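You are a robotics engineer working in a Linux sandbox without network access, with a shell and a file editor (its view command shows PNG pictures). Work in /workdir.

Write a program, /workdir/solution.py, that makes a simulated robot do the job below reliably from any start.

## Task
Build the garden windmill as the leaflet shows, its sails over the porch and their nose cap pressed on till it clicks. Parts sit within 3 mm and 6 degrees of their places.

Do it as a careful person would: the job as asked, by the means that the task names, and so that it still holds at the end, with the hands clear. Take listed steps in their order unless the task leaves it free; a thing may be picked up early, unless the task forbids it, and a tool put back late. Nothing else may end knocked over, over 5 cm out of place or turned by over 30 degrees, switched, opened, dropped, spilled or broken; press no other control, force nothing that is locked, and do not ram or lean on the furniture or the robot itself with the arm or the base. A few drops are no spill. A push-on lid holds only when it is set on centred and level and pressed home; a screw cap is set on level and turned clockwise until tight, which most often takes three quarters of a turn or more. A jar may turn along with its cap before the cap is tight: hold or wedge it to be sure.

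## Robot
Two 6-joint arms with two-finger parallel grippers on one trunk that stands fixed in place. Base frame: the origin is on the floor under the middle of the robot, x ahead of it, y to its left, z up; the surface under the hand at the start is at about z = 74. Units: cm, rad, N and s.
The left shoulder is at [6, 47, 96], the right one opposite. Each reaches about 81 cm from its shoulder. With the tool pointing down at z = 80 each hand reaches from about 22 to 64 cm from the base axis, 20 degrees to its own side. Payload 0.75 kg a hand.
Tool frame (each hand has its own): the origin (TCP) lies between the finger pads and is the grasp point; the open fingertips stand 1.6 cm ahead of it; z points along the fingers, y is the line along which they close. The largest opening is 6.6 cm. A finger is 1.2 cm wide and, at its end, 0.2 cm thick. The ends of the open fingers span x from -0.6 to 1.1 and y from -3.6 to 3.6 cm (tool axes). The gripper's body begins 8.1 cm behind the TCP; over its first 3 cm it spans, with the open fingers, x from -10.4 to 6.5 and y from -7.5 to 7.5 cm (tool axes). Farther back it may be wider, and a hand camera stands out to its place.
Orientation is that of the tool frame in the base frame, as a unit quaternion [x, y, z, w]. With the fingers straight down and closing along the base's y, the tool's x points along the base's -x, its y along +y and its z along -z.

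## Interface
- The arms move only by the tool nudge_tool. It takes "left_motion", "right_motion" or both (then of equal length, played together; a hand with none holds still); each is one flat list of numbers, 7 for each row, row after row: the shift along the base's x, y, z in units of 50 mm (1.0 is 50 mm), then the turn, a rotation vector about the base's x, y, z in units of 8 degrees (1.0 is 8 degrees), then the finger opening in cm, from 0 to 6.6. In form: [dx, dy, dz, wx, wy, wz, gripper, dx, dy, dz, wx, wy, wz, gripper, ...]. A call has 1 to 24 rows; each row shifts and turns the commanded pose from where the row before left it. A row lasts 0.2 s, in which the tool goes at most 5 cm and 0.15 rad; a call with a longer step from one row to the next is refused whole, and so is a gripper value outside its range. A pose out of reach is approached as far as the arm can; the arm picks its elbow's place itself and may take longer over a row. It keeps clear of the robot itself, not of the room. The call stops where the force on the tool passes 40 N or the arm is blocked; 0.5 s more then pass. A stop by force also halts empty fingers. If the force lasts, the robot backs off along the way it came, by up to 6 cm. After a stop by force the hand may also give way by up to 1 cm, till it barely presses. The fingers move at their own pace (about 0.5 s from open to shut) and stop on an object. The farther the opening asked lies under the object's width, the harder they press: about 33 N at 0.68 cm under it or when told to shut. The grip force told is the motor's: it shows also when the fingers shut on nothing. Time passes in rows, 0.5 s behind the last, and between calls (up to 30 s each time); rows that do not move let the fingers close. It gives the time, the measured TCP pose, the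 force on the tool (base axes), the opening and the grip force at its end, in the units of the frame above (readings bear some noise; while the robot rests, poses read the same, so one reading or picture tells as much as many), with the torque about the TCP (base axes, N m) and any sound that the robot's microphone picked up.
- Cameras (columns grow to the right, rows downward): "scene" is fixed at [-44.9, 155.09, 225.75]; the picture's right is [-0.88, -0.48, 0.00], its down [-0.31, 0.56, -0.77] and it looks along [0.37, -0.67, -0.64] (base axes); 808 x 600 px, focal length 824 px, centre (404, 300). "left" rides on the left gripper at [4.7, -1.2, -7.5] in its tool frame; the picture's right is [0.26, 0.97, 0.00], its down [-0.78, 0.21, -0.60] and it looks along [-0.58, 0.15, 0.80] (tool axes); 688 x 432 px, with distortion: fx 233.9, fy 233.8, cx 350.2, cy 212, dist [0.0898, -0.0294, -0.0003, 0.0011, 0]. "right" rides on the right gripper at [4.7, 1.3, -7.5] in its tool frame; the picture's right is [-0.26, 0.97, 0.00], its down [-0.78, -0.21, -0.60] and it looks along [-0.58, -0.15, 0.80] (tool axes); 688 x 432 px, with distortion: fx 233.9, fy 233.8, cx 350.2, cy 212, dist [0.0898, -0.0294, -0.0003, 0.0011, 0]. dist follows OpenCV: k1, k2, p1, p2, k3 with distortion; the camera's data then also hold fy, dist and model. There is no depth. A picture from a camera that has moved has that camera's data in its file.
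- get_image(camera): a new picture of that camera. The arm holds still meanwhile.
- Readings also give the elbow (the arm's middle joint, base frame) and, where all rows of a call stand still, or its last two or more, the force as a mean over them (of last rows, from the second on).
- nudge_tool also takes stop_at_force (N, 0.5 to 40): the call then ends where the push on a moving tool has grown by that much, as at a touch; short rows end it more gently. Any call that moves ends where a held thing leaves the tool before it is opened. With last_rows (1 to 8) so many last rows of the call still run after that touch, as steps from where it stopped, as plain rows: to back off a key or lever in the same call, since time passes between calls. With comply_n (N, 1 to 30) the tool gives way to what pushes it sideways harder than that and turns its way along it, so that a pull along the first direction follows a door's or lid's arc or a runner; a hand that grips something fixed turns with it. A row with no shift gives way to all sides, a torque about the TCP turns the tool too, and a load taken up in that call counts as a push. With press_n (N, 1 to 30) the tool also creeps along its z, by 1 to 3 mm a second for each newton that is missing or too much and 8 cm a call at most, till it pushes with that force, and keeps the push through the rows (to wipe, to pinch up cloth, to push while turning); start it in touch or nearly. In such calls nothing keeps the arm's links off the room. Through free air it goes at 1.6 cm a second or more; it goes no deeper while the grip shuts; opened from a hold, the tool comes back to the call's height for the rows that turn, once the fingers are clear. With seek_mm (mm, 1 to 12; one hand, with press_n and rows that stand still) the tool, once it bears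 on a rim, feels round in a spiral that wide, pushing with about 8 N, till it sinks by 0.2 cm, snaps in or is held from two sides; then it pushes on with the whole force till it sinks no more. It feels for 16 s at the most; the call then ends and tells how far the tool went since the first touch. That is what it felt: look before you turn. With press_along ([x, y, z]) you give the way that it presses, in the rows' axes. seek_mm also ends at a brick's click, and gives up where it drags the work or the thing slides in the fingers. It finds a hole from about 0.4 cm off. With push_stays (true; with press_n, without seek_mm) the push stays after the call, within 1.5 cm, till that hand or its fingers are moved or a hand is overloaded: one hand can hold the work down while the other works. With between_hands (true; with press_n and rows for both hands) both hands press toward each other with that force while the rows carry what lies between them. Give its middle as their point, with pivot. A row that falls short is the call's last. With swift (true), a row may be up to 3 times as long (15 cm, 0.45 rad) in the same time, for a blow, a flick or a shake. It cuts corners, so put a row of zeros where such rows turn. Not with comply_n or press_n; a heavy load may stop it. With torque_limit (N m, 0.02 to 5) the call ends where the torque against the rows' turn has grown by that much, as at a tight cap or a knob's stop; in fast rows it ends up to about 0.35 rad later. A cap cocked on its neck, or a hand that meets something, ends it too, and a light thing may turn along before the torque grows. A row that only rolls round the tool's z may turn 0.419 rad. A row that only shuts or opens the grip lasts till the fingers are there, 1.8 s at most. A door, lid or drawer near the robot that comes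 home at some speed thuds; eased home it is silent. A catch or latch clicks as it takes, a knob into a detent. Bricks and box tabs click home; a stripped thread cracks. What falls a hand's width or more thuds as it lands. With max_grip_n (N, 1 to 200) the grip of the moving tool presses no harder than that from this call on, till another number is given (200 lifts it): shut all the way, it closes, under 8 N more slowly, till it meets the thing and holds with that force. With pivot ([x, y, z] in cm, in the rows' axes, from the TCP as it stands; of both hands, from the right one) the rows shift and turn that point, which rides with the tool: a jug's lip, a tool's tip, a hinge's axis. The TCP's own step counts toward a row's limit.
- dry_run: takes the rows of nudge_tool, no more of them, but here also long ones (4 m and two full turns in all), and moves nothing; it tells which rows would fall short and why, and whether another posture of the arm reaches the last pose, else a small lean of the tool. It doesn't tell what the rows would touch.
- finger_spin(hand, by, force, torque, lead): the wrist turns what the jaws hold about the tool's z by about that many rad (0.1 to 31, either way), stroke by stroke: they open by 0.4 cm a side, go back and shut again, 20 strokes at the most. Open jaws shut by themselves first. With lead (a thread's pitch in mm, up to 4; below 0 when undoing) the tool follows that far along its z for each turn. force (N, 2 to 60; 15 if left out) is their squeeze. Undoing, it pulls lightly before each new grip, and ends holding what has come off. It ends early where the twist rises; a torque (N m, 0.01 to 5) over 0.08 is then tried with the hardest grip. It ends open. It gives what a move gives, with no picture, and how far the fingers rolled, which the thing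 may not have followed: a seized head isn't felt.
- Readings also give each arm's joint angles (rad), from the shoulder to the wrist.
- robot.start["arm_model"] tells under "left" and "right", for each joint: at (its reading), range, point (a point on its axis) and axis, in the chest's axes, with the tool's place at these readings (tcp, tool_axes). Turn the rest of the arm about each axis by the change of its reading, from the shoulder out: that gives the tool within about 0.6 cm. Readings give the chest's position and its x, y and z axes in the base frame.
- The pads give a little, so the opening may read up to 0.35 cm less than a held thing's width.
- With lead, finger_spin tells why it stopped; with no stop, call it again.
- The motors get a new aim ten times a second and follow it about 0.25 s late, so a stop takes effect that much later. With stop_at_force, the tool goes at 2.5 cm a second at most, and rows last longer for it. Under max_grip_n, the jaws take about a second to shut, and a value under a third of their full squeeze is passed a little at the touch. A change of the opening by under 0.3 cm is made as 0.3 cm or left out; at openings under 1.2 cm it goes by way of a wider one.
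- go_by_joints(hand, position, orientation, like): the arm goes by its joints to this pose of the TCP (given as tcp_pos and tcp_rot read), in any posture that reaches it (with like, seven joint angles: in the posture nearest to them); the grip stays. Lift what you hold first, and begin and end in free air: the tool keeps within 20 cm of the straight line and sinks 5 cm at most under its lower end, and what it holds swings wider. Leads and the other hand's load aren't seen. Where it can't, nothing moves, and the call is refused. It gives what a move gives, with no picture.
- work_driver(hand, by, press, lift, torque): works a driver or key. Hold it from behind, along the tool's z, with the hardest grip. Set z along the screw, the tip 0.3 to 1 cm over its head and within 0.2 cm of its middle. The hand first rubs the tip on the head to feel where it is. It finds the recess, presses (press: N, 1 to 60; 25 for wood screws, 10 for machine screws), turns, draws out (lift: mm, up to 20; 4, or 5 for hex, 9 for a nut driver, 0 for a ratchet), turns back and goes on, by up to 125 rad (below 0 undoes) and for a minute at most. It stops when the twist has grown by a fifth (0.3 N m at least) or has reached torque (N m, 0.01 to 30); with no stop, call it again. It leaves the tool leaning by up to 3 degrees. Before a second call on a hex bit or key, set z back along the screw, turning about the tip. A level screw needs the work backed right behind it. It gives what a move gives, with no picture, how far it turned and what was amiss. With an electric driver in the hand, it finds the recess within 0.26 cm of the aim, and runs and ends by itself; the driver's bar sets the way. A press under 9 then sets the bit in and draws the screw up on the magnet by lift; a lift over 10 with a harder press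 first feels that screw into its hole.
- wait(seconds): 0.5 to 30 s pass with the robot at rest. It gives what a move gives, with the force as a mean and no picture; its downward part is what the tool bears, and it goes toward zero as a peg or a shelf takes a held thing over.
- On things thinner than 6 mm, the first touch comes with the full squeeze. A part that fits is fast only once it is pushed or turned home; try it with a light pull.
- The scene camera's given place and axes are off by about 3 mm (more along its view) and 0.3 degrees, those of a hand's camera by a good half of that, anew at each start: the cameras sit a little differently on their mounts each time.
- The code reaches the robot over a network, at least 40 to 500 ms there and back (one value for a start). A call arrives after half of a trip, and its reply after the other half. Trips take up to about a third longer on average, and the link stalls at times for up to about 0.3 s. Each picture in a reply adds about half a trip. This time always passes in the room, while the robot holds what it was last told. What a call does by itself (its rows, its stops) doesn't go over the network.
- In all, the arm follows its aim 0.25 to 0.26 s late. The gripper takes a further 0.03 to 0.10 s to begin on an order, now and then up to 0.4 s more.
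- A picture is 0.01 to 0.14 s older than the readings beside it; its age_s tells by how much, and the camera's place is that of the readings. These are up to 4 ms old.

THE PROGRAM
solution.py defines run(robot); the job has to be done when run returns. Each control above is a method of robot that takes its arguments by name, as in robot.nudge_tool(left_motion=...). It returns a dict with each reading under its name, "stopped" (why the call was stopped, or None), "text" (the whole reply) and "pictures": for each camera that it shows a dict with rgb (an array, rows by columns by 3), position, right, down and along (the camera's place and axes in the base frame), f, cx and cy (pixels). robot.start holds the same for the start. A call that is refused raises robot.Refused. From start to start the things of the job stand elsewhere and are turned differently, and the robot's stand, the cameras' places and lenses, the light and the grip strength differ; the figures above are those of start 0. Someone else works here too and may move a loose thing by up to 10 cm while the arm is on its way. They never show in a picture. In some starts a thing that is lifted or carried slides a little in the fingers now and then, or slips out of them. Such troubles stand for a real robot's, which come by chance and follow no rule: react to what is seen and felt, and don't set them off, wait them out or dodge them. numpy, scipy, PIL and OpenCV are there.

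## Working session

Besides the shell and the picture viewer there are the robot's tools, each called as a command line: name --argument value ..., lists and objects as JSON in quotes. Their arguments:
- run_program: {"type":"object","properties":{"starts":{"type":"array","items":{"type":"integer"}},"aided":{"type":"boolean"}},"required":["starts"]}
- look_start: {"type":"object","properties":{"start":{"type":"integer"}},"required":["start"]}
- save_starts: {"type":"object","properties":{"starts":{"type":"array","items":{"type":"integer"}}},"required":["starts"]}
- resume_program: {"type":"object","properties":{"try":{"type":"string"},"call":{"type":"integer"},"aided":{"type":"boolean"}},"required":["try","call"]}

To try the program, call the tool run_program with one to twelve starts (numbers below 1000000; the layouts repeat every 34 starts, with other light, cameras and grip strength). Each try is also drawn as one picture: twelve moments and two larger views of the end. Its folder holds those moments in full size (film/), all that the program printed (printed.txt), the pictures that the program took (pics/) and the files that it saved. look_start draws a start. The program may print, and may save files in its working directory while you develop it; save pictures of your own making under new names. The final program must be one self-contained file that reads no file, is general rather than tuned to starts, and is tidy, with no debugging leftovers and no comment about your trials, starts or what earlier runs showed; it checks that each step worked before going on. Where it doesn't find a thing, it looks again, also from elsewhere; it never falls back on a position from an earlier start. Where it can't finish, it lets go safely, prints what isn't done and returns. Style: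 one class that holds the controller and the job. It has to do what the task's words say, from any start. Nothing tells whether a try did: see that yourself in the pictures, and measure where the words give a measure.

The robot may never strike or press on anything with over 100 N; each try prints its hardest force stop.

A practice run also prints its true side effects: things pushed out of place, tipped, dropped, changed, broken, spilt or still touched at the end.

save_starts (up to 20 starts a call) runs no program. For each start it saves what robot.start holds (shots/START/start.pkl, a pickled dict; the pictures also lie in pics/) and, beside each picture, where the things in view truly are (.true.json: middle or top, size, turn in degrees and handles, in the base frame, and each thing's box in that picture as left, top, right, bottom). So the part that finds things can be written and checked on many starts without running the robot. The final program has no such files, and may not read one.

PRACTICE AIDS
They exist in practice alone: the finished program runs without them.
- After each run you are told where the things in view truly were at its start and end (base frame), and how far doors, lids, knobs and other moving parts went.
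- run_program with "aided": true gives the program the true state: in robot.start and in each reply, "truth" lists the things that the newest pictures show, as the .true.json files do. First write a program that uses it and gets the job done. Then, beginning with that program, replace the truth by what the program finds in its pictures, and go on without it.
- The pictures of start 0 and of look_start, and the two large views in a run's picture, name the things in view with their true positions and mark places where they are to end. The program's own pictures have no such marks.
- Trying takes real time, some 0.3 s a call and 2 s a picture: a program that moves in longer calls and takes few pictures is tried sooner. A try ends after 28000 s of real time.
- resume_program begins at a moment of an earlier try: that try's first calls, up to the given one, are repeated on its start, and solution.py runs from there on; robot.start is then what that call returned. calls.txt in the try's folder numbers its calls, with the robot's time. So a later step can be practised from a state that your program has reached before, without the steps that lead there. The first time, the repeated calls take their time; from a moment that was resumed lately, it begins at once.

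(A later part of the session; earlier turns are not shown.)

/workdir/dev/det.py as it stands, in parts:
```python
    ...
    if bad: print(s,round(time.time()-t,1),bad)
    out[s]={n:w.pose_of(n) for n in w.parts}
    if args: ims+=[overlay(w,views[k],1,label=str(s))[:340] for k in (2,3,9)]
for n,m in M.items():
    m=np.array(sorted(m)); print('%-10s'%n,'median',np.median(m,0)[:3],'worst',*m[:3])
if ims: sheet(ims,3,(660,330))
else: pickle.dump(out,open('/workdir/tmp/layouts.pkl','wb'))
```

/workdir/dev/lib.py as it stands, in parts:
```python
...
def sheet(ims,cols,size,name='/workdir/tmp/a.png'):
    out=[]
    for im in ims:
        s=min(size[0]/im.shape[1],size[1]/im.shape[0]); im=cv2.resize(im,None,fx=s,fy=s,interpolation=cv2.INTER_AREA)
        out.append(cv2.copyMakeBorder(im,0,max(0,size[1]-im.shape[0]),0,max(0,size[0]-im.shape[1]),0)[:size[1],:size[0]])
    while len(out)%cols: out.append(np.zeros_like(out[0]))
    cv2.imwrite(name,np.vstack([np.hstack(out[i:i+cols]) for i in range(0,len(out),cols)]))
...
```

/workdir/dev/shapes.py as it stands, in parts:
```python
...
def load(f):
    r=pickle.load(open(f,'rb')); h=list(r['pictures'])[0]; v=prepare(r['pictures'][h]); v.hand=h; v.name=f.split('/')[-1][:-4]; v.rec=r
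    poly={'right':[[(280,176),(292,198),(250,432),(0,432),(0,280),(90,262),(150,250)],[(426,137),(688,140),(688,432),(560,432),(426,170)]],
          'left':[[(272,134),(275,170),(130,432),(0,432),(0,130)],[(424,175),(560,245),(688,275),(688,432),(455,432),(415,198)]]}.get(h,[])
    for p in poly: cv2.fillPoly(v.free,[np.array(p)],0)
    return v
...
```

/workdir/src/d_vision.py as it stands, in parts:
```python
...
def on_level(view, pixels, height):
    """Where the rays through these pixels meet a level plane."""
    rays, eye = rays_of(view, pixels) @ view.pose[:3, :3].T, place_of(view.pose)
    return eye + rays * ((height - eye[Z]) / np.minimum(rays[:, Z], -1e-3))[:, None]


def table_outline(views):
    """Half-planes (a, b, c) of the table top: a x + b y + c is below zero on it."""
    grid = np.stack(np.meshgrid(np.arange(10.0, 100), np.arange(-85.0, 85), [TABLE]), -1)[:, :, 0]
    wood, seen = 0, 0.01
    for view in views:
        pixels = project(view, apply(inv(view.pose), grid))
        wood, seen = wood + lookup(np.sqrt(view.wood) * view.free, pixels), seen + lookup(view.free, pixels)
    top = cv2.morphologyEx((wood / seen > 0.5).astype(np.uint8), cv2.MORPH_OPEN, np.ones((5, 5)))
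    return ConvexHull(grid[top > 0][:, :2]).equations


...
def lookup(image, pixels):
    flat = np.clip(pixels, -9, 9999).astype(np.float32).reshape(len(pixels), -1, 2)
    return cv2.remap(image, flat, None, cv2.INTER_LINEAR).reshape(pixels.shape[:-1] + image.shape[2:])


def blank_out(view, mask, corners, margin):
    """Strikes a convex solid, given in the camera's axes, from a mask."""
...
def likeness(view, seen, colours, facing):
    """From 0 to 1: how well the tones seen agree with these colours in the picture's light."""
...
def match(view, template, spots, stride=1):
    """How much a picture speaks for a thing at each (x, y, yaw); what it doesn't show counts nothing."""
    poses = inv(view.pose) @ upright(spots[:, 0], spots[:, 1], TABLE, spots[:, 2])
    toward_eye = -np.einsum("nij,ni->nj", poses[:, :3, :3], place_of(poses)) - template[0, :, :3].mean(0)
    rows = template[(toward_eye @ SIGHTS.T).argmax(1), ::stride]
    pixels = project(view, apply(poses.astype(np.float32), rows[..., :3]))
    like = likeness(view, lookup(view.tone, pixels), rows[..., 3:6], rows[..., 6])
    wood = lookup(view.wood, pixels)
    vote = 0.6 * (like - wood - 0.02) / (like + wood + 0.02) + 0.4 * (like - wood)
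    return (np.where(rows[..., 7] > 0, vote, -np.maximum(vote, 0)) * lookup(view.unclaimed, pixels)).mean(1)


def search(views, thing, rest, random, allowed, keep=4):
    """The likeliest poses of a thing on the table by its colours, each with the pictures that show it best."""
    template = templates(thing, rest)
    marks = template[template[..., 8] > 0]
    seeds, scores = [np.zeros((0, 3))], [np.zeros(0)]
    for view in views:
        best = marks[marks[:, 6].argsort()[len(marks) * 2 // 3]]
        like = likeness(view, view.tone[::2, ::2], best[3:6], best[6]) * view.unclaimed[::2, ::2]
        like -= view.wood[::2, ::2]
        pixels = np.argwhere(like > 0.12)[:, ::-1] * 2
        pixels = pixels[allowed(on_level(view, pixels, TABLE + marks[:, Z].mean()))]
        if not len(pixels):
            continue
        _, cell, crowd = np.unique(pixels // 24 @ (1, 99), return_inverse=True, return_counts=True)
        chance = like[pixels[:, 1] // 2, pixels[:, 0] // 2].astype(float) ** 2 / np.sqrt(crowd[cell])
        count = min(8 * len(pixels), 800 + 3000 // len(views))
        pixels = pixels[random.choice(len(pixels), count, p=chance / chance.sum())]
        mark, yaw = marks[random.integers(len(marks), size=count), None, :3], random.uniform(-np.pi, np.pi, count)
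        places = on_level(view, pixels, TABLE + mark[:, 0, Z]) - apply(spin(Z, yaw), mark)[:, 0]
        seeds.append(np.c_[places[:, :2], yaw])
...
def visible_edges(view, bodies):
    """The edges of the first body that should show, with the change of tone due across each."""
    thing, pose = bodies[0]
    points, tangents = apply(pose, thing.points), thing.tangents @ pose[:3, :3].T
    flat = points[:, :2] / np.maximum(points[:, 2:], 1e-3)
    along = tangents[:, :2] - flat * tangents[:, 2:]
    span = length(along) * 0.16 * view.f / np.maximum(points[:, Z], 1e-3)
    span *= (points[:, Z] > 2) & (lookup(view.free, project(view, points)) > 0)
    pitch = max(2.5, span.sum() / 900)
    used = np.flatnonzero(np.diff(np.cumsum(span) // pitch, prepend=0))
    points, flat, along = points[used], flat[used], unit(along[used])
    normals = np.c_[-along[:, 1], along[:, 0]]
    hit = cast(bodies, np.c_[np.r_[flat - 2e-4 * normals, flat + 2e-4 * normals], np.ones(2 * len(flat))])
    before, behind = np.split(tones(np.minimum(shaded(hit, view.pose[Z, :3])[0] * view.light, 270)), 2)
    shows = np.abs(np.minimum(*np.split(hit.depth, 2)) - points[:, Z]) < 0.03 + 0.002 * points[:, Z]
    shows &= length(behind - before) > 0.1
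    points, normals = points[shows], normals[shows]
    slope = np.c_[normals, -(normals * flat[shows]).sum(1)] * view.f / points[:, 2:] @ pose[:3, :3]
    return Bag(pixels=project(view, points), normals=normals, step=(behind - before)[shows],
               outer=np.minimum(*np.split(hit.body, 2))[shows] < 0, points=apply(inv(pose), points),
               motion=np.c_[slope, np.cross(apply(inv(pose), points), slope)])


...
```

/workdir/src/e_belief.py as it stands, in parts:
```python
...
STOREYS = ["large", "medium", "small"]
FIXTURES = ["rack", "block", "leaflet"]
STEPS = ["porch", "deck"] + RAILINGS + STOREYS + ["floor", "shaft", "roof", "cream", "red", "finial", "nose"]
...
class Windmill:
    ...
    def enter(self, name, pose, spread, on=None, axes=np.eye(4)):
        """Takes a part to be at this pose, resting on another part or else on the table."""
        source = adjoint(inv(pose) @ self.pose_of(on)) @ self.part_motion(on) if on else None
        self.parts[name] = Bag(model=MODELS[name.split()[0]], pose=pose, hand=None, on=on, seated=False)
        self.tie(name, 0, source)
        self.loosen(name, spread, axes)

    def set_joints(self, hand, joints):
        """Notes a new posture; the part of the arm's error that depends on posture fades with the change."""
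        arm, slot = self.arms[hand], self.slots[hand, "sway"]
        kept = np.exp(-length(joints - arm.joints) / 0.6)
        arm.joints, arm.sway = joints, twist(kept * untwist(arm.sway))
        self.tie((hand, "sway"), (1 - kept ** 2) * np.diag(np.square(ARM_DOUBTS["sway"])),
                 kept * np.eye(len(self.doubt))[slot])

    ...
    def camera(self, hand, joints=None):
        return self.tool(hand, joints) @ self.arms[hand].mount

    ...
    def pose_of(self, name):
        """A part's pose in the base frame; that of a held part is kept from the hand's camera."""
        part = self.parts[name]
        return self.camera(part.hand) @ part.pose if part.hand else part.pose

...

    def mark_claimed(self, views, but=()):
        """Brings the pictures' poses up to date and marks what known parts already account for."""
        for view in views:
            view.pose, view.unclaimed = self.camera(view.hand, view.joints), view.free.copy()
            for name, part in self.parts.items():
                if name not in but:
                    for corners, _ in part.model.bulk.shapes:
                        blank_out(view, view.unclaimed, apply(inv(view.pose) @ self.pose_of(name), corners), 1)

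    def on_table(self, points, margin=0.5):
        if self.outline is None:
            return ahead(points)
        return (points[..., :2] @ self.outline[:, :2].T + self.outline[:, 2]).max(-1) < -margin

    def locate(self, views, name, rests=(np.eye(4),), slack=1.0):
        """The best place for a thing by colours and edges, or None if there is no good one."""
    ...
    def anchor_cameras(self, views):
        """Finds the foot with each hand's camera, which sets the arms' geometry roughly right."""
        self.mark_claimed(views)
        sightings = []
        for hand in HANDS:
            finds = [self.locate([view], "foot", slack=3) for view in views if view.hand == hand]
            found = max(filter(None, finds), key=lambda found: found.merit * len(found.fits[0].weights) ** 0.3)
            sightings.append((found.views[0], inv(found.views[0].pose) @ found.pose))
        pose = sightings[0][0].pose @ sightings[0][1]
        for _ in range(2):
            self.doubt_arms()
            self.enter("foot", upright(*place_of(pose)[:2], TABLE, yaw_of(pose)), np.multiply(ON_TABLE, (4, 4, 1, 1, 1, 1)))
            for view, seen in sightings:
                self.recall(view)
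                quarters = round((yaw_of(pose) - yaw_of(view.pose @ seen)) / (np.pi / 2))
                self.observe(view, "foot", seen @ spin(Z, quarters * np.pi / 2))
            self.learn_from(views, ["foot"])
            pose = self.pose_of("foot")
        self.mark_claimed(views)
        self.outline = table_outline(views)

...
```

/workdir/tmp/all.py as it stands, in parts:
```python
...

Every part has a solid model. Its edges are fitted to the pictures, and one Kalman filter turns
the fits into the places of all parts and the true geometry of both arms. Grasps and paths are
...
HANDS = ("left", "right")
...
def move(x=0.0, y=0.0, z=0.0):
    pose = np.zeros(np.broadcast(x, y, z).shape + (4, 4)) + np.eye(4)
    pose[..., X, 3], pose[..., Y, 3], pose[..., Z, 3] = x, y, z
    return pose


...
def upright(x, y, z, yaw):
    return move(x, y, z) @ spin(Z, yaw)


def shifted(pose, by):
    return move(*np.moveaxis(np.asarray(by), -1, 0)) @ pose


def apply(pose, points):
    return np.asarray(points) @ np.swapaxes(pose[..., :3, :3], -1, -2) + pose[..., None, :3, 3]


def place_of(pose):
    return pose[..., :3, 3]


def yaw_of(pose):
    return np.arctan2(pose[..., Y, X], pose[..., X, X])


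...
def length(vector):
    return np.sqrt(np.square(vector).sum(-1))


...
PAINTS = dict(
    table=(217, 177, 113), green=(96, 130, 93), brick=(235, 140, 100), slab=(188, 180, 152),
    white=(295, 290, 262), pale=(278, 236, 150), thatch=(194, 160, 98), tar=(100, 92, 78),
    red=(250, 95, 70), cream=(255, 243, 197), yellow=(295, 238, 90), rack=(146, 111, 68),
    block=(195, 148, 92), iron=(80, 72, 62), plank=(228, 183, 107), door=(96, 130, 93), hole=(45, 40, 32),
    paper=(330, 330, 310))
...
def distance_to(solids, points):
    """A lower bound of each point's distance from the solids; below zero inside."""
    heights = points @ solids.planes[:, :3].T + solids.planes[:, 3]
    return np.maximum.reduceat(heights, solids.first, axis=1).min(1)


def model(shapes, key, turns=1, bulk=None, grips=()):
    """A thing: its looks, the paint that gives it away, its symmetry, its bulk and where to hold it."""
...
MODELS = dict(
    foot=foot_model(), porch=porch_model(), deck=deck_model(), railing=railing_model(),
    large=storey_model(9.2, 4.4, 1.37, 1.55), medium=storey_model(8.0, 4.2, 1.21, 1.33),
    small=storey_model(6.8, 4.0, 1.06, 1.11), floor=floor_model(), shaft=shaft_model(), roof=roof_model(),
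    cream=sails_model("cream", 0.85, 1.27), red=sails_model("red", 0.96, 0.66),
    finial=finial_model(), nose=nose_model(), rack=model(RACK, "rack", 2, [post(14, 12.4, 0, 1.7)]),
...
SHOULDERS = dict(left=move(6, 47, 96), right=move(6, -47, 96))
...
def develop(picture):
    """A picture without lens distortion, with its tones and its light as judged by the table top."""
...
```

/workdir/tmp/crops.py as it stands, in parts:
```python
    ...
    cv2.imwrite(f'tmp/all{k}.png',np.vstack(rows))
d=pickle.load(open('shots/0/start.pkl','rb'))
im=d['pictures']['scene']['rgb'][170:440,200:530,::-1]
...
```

View /workdir/tmp/a.png

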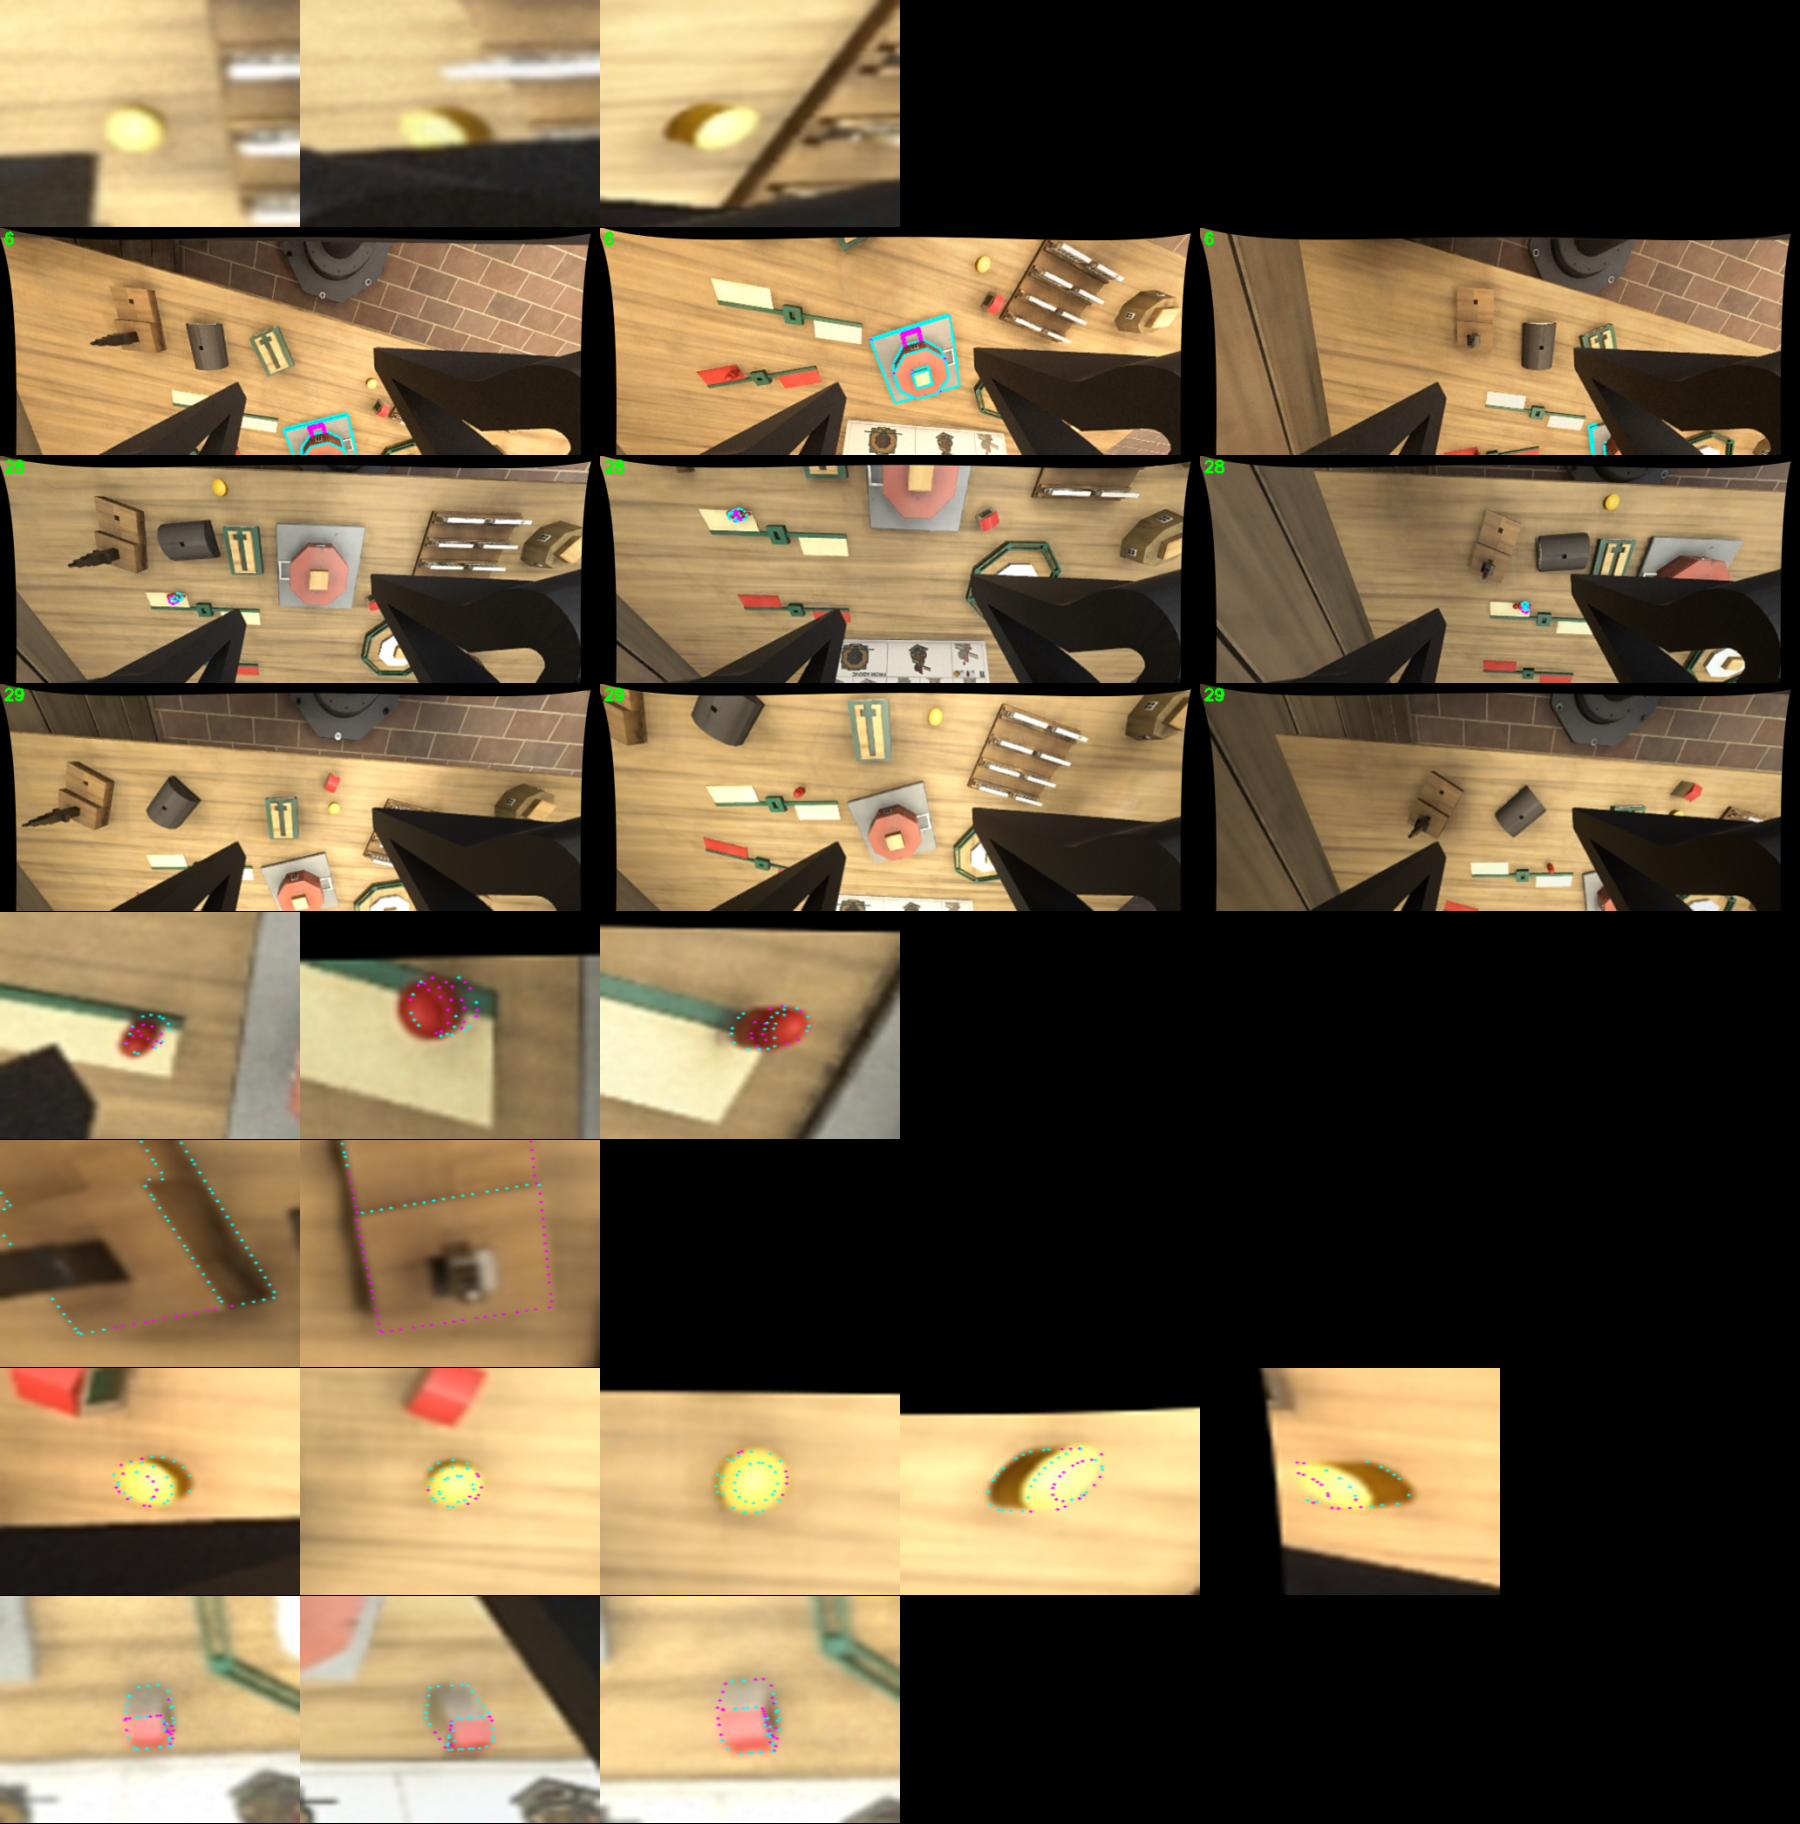

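```bash
cd /workdir && python - <<'E'
s=open('src/d_vision.py').read()
a=s.index("        best = marks[marks[:, 6]"); b=s.index("        if not len(pixels):")
s=s[:a]+'''        like = np.maximum(*(likeness(view, view.tone[::2, ::2], mark[3:6], mark[6]) for mark in typical))
        like = (like - view.ground[::2, ::2]) * view.unclaimed[::2, ::2]
        pixels = np.argwhere(like > 0.1)[:, ::-1] * 2
        pixels = pixels[allowed(on_level(view, pixels, TABLE))]
'''+s[b:]
s=s.replace("    seeds, scores = [np.zeros((0, 3))]","    typical = marks[marks[:, 6].argsort()[[len(marks) // 3, len(marks) * 5 // 6]]]\n    seeds, scores = [np.zeros((0, 3))]")
s=s.replace("    wood = lookup(view.wood, pixels)\n    vote = 0.6 * (like - wood - 0.02) / (like + wood + 0.02) + 0.4 * (like - wood)","    ground = lookup(view.ground, pixels)\n    vote = 0.6 * (like - ground - 0.02) / (like + ground + 0.02) + 0.4 * (like - ground)")
s=s.replace("    return ConvexHull(grid[top > 0][:, :2]).equations","""    patches = cv2.connectedComponents(cv2.morphologyEx(top, cv2.MORPH_CLOSE, np.ones((7, 7))))[1] * top
    return ConvexHull(grid[patches == np.bincount(patches[top > 0]).argmax()][:, :2]).equations""")
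s=s.replace("np.arange(10.0, 100)","np.arange(10.0, 88)")
s=s.replace("    shows &= length(behind - before) > 0.1\n","""    smooth = np.equal(*np.split(hit.paint, 2)).all(1) & (np.multiply(*np.split(hit.normal, 2)).sum(1) > 0.8)
    shows &= (length(behind - before) > 0.1) & ~smooth
""")
open('src/d_vision.py','w').write(s)
s=open('src/e_belief.py').read()
a=s.index("    def mark_claimed"); b=s.index("    def on_table")
s=s[:a]+'''    def mark_claimed(self, views, but=(), under=()):
        """Marks what known parts account for; those named as `under` count as ground to stand on."""
        for view in views:
            view.pose, view.unclaimed, view.ground = self.camera(view.hand, view.joints), view.free.copy(), view.wood.copy()
            for name, part in self.parts.items():
                mask = np.ones_like(view.free) if name in (*but, *under) else view.unclaimed
                for corners, _ in part.model.bulk.shapes:
                    blank_out(view, mask, apply(inv(view.pose) @ self.pose_of(name), corners), 1)
                for paint in np.unique(part.model.paints, axis=0) if name in under else ():
                    like = likeness(view, view.tone[mask == 0], paint, np.float32(1))
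                    view.ground[mask == 0] = np.maximum(view.ground[mask == 0], like)

'''+s[b:]
s=s.replace('''        self.mark_claimed(views)
        found = self.locate(views, "full " + name if name in ("rack", "block") else name,
                            slack=6 if name == "leaflet" else 1.5)
        if found:
            self.enter(name, upright(*place_of(found.pose)[:2], TABLE, yaw_of(found.pose)), 
                       (3, 3, 0.02, 0.002, 0.002, 0.08) if name == "leaflet" else (0.3, 0.3, 0.02, 0.002, 0.002, 0.05))
''','''        self.mark_claimed(views, under=SAILS if name in ("finial", "nose") else ())
        found = self.locate(views, "full " + name if name in ("rack", "block") else name,
                            slack=6 if name == "leaflet" else 1.5)
        if found:
            self.set_down(name, upright(*place_of(found.pose)[:2], TABLE, yaw_of(found.pose)), 3 if name == "leaflet" else 0.3)
''')
s=s.replace("    def set_joints(",'''    def set_down(self, name, pose, spread):
        """Takes a part to rest at about this pose, on the table or on a pair of sails that lies there."""
        corners = apply(pose, MODELS[name.split()[0]].corners)
        sole = corners[corners[:, Z] < corners[:, Z].min() + 0.05]
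        on, level = None, TABLE
        for sails in SAILS if name in ("finial", "nose") else ():
            for height in (0.35, 0.55, 1.2) if sails in self.parts else ():
                probe = apply(inv(self.pose_of(sails)), [(*sole.mean(0)[:2], TABLE + height - 0.1)])
                if distance_to(MODELS[sails].bulk, probe) < 0.05:
                    on, level = sails, TABLE + height
        axes = inv(pose) @ move(*sole.mean(0))
        self.enter(name, shifted(pose, (level - sole[:, Z].min()) * UP),
                   (spread, spread, 0.15 if on else 0.02, 0.002, 0.002, 0.08), axes=axes)
        self.parts[name].on = on

    def set_joints(''')
s=s.replace('FIXTURES = [','SAILS = ["cream", "red"]\nFIXTURES = [')
open('src/e_belief.py','w').write(s)
s=open('dev/det.py').read()
s=s.replace("out[s]={n:w.pose_of(n) for n in w.parts}","out[s]=({n:(w.pose_of(n),w.parts[n].on) for n in w.parts},w.outline)")
s=s.replace("    m=np.array(sorted(m)); print(","    m=np.array(sorted(m))\n    if n in 'leaflet rack roof block porch finial nose': print(")
open('dev/det.py','w').write(s)
E
time python dev/det.py
```

```text
0 7.4 ['no nose']
3 6.6 ['roof [-10.7   8.8  -0. ] 39']
6 7.0 ['shaft [-13.2   8.   -0. ] -9']
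leaflet    median [0.99 0.49 0.73] worst [ 0.6   0.28  0.46 19.  ] [ 0.64  0.53  0.37 12.  ] [0.67 0.49 0.42 7.  ]
rack       median [0.57 0.38 0.38] worst [ 0.4   0.23  0.29 24.  ] [0.44 0.28 0.3  0.  ] [0.48 0.32 0.32 7.  ]
roof       median [0.66 0.46 0.43] worst [0.32 0.32 0.16 3.  ] [ 0.57  0.41  0.37 27.  ] [ 0.6   0.44  0.38 26.  ]
block      median [0.43 0.22 0.33] worst [0.14 0.13 0.08 6.  ] [ 0.31  0.15  0.23 15.  ] [ 0.31  0.19  0.22 23.  ]
porch      median [0.53 0.3  0.39] worst [0.26 0.11 0.2  0.  ] [0.39 0.14 0.32 6.  ] [ 0.45  0.18  0.36 32.  ]
finial     median [0.39 0.32 0.24] worst [0.25 0.13 0.19 6.  ] [ 0.3   0.22  0.2  28.  ] [ 0.33  0.3   0.18 15.  ]
nose       median [0.41 0.25 0.31] worst [ 0.26  0.06  0.23 29.  ] [0.28 0.07 0.24 6.  ] [0.31 0.06 0.28 5.  ]
real	3m33.211s
user	3m33.336s
sys	0m2.025s
```

```bash
cd /workdir && cat > tmp/p.py <<'E'
import sys; sys.path.insert(0,'/workdir/dev')
from lib import *
s=pickle.load(open('shots/0/start.pkl','rb')); v=develop(s['pictures']['scene'])
for z in (83.3,81.3): print(on_level(v,np.array([(366,476),(545,567),(697,243),(625,368)]),z))
print(on_level(v,np.array([(102,413),(345,523),(361,164)]),74))
L=pickle.load(open('tmp/layouts.pkl','rb')); ims=[]
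for s,(P,o) in L.items():
    im=np.full((240,390,3),255,np.uint8); f=lambda p:np.c_[195-p[:,1]*2.7,265-p[:,0]*2.7].astype(np.int32)
    g=np.mgrid[:240,:390]; pts=np.stack([(265-g[0])/2.7,(195-g[1])/2.7],-1); im[(pts@o[:,:2].T+o[:,2]).max(-1)<0]=(225,240,250)
    for h in HANDS: cv2.circle(im,tuple(int(a) for a in f(place_of(SHOULDERS[h])[None])[0]),int(59*2.7),(200,200,200))
    for n,(p,on) in P.items():
        m=MODELS[n.split()[0]]
        for c,paint in m.shapes: cv2.fillConvexPoly(im,cv2.convexHull(f(apply(p,c))),tuple(float(a)*.75 for a in PAINTS[paint][::-1]))
    d=lambda n,h: length((place_of(P[n][0])-place_of(SHOULDERS[h]))[:2])
    cv2.putText(im,f"{s} f{min(d('foot','left'),d('foot','right')):.0f} d{d('deck','left'):.0f} L{d('large','left'):.0f} fl{d('floor','right'):.0f} {P['finial'][1] or ''}",(3,14),0,.5,(0,0,0)); ims.append(im)
sheet(ims,5,(390,240))
E
python tmp/p.py
```

```text
[[ 16.51  60.97  83.3 ]
 [-25.3   63.01  83.3 ]
 [-24.84 -59.6   83.3 ]
 [-22.19   1.79  83.3 ]]
[[ 17.38  59.65  81.3 ]
 [-25.03  61.72  81.3 ]
 [-24.56 -62.61  81.3 ]
 [-21.87  -0.36  81.3 ]]
[[ 87.61  69.8   74.  ]
 [ 17.97  67.94  74.  ]
 [ 93.94 -63.94  74.  ]]
```

View /workdir/tmp/a.png

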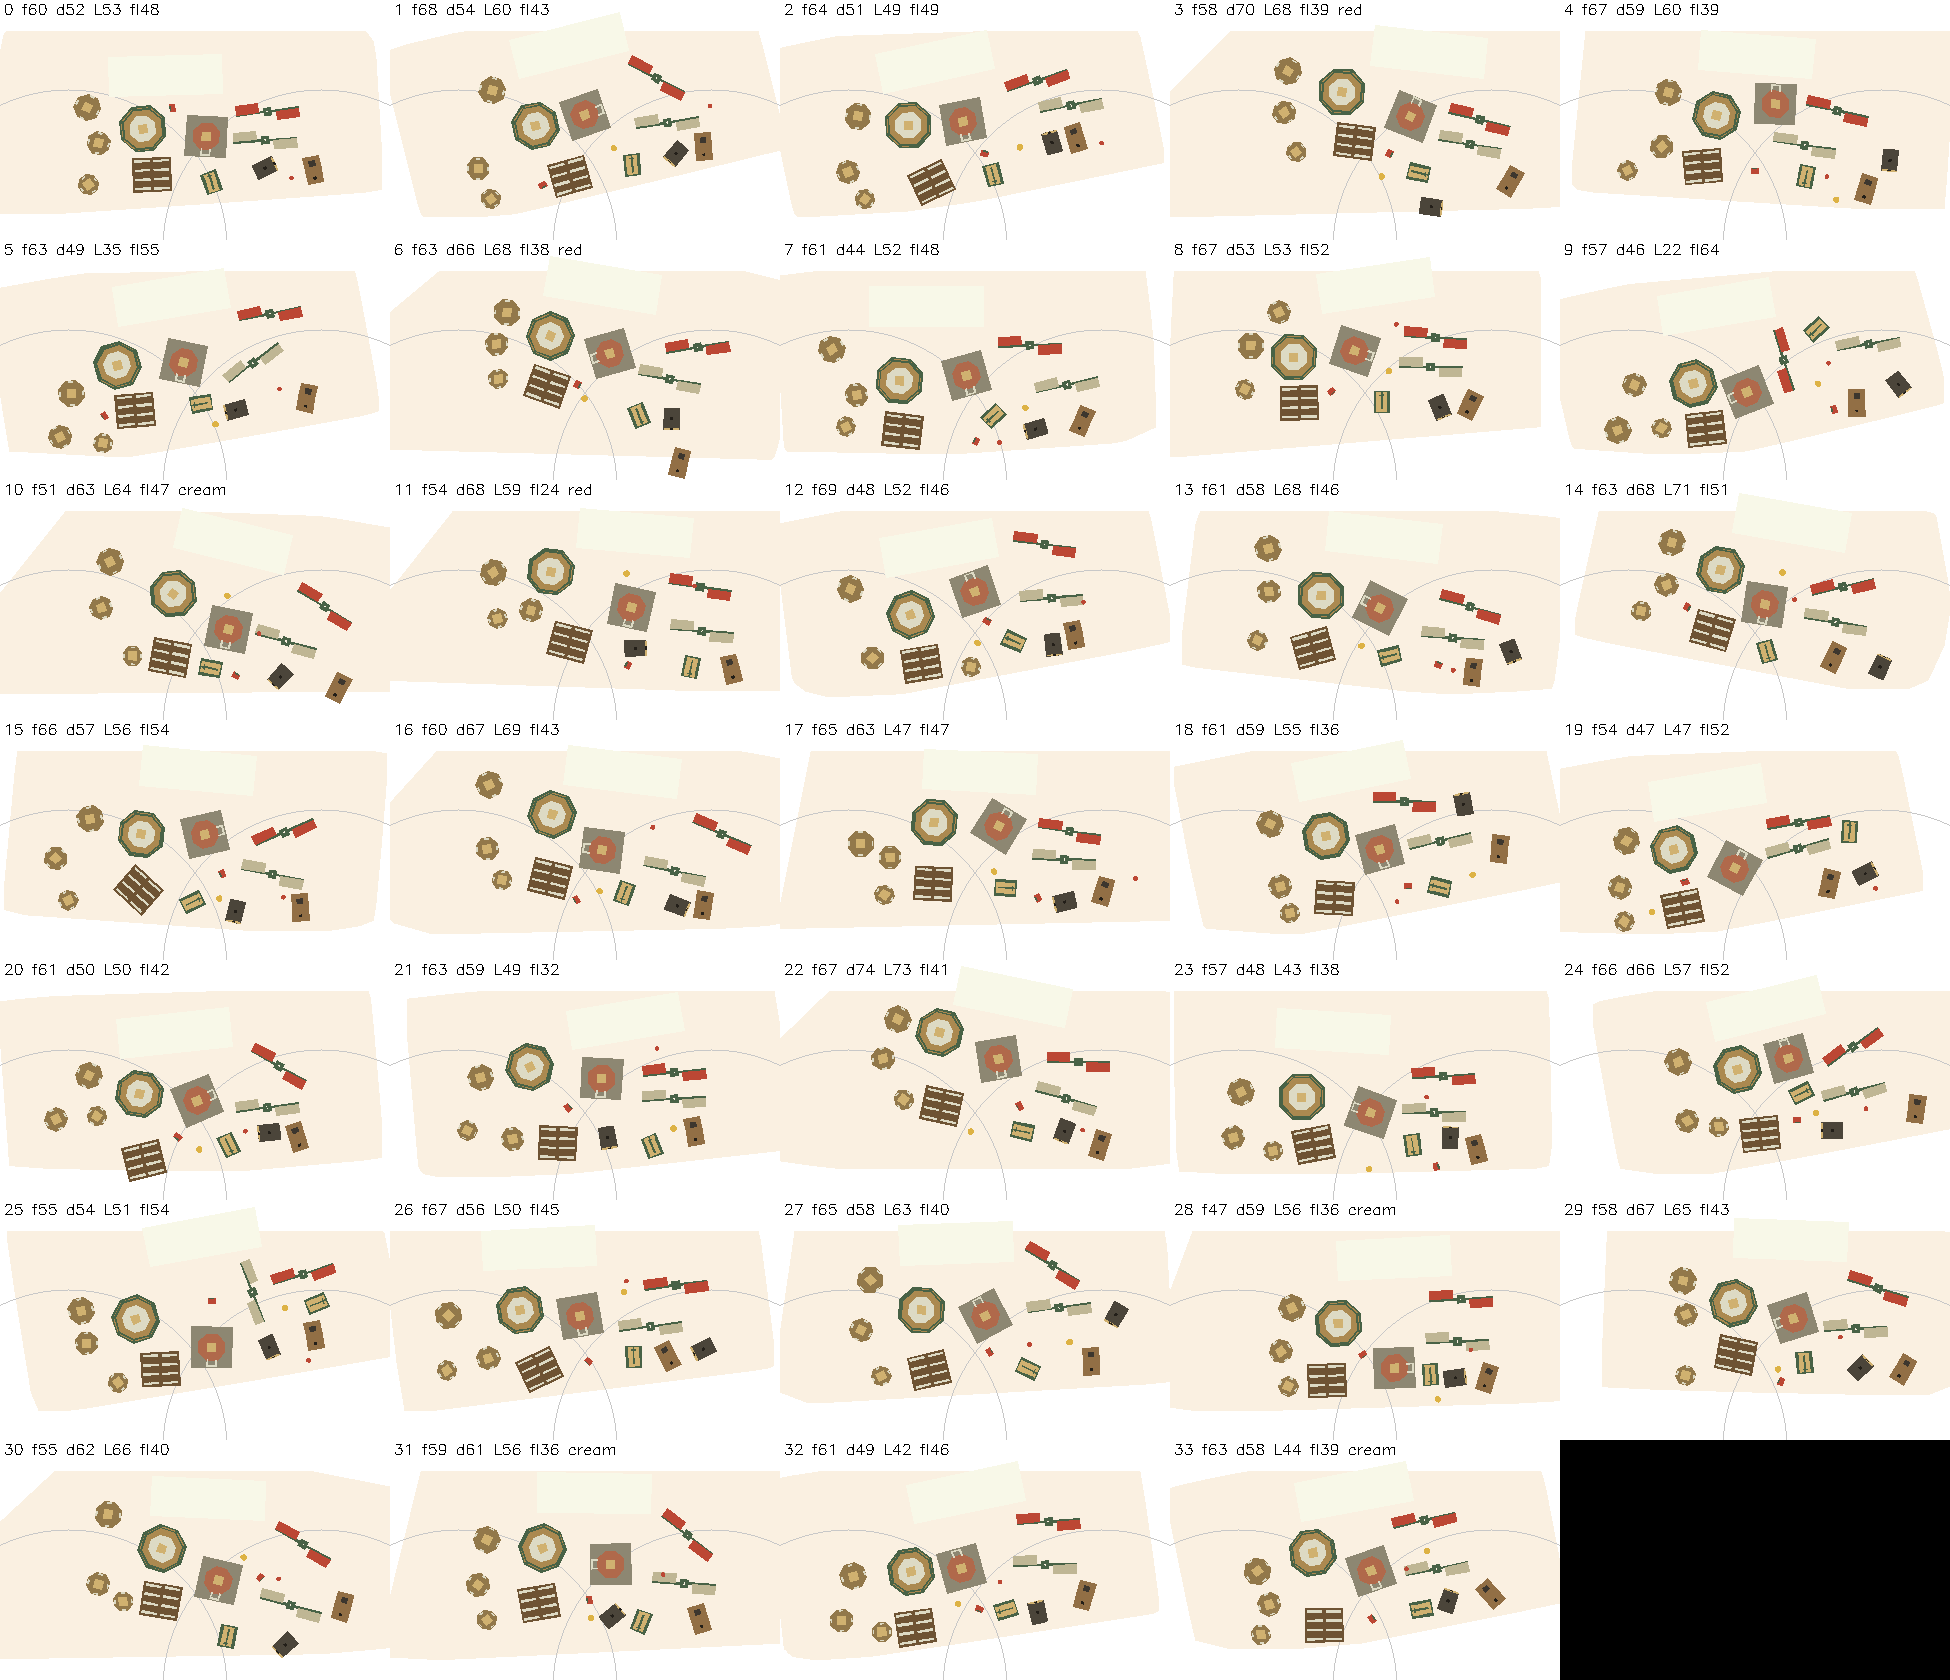

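```bash
cd /workdir && ls -la src dev && wc -l src/*
```

```text
dev:
total 72
drwxr-xr-x 2 agent agent 4096 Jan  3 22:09 .
drwxr-xr-x 9 agent agent 4096 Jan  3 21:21 ..
-rw-r--r-- 1 agent agent 4486 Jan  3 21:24 ba.py
-rw-r--r-- 1 agent agent 3972 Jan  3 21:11 base.py
-rw-r--r-- 1 agent agent 1596 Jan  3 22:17 det.py
-rw-r--r-- 1 agent agent 2454 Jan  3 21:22 dims.py
-rw-r--r-- 1 agent agent  671 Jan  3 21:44 fing.py
-rw-r--r-- 1 agent agent 1342 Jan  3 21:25 kerr.py
-rw-r--r-- 1 agent agent 1971 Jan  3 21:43 kreg.py
-rw-r--r-- 1 agent agent 2635 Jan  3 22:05 lib.py
-rw-r--r-- 1 agent agent  754 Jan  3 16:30 mont.py
-rw-r--r-- 1 agent agent  450 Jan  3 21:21 o1.py
-rw-r--r-- 1 agent agent 2151 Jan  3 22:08 paint.py
-rw-r--r-- 1 agent agent 6603 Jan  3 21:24 shapes.py
-rw-r--r-- 1 agent agent 8093 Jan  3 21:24 vcore.py

src:
total 64
drwxr-xr-x 2 agent agent  4096 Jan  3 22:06 .
drwxr-xr-x 9 agent agent  4096 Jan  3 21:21 ..
-rw-r--r-- 1 agent agent  2525 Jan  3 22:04 a_geom.py
-rw-r--r-- 1 agent agent  9872 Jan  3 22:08 b_models.py
-rw-r--r-- 1 agent agent  3578 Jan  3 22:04 c_arm.py
-rw-r--r-- 1 agent agent 19026 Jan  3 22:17 d_vision.py
-rw-r--r-- 1 agent agent 16062 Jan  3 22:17 e_belief.py
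   91 src/a_geom.py
  194 src/b_models.py
   71 src/c_arm.py
  330 src/d_vision.py
  286 src/e_belief.py
  972 total
```

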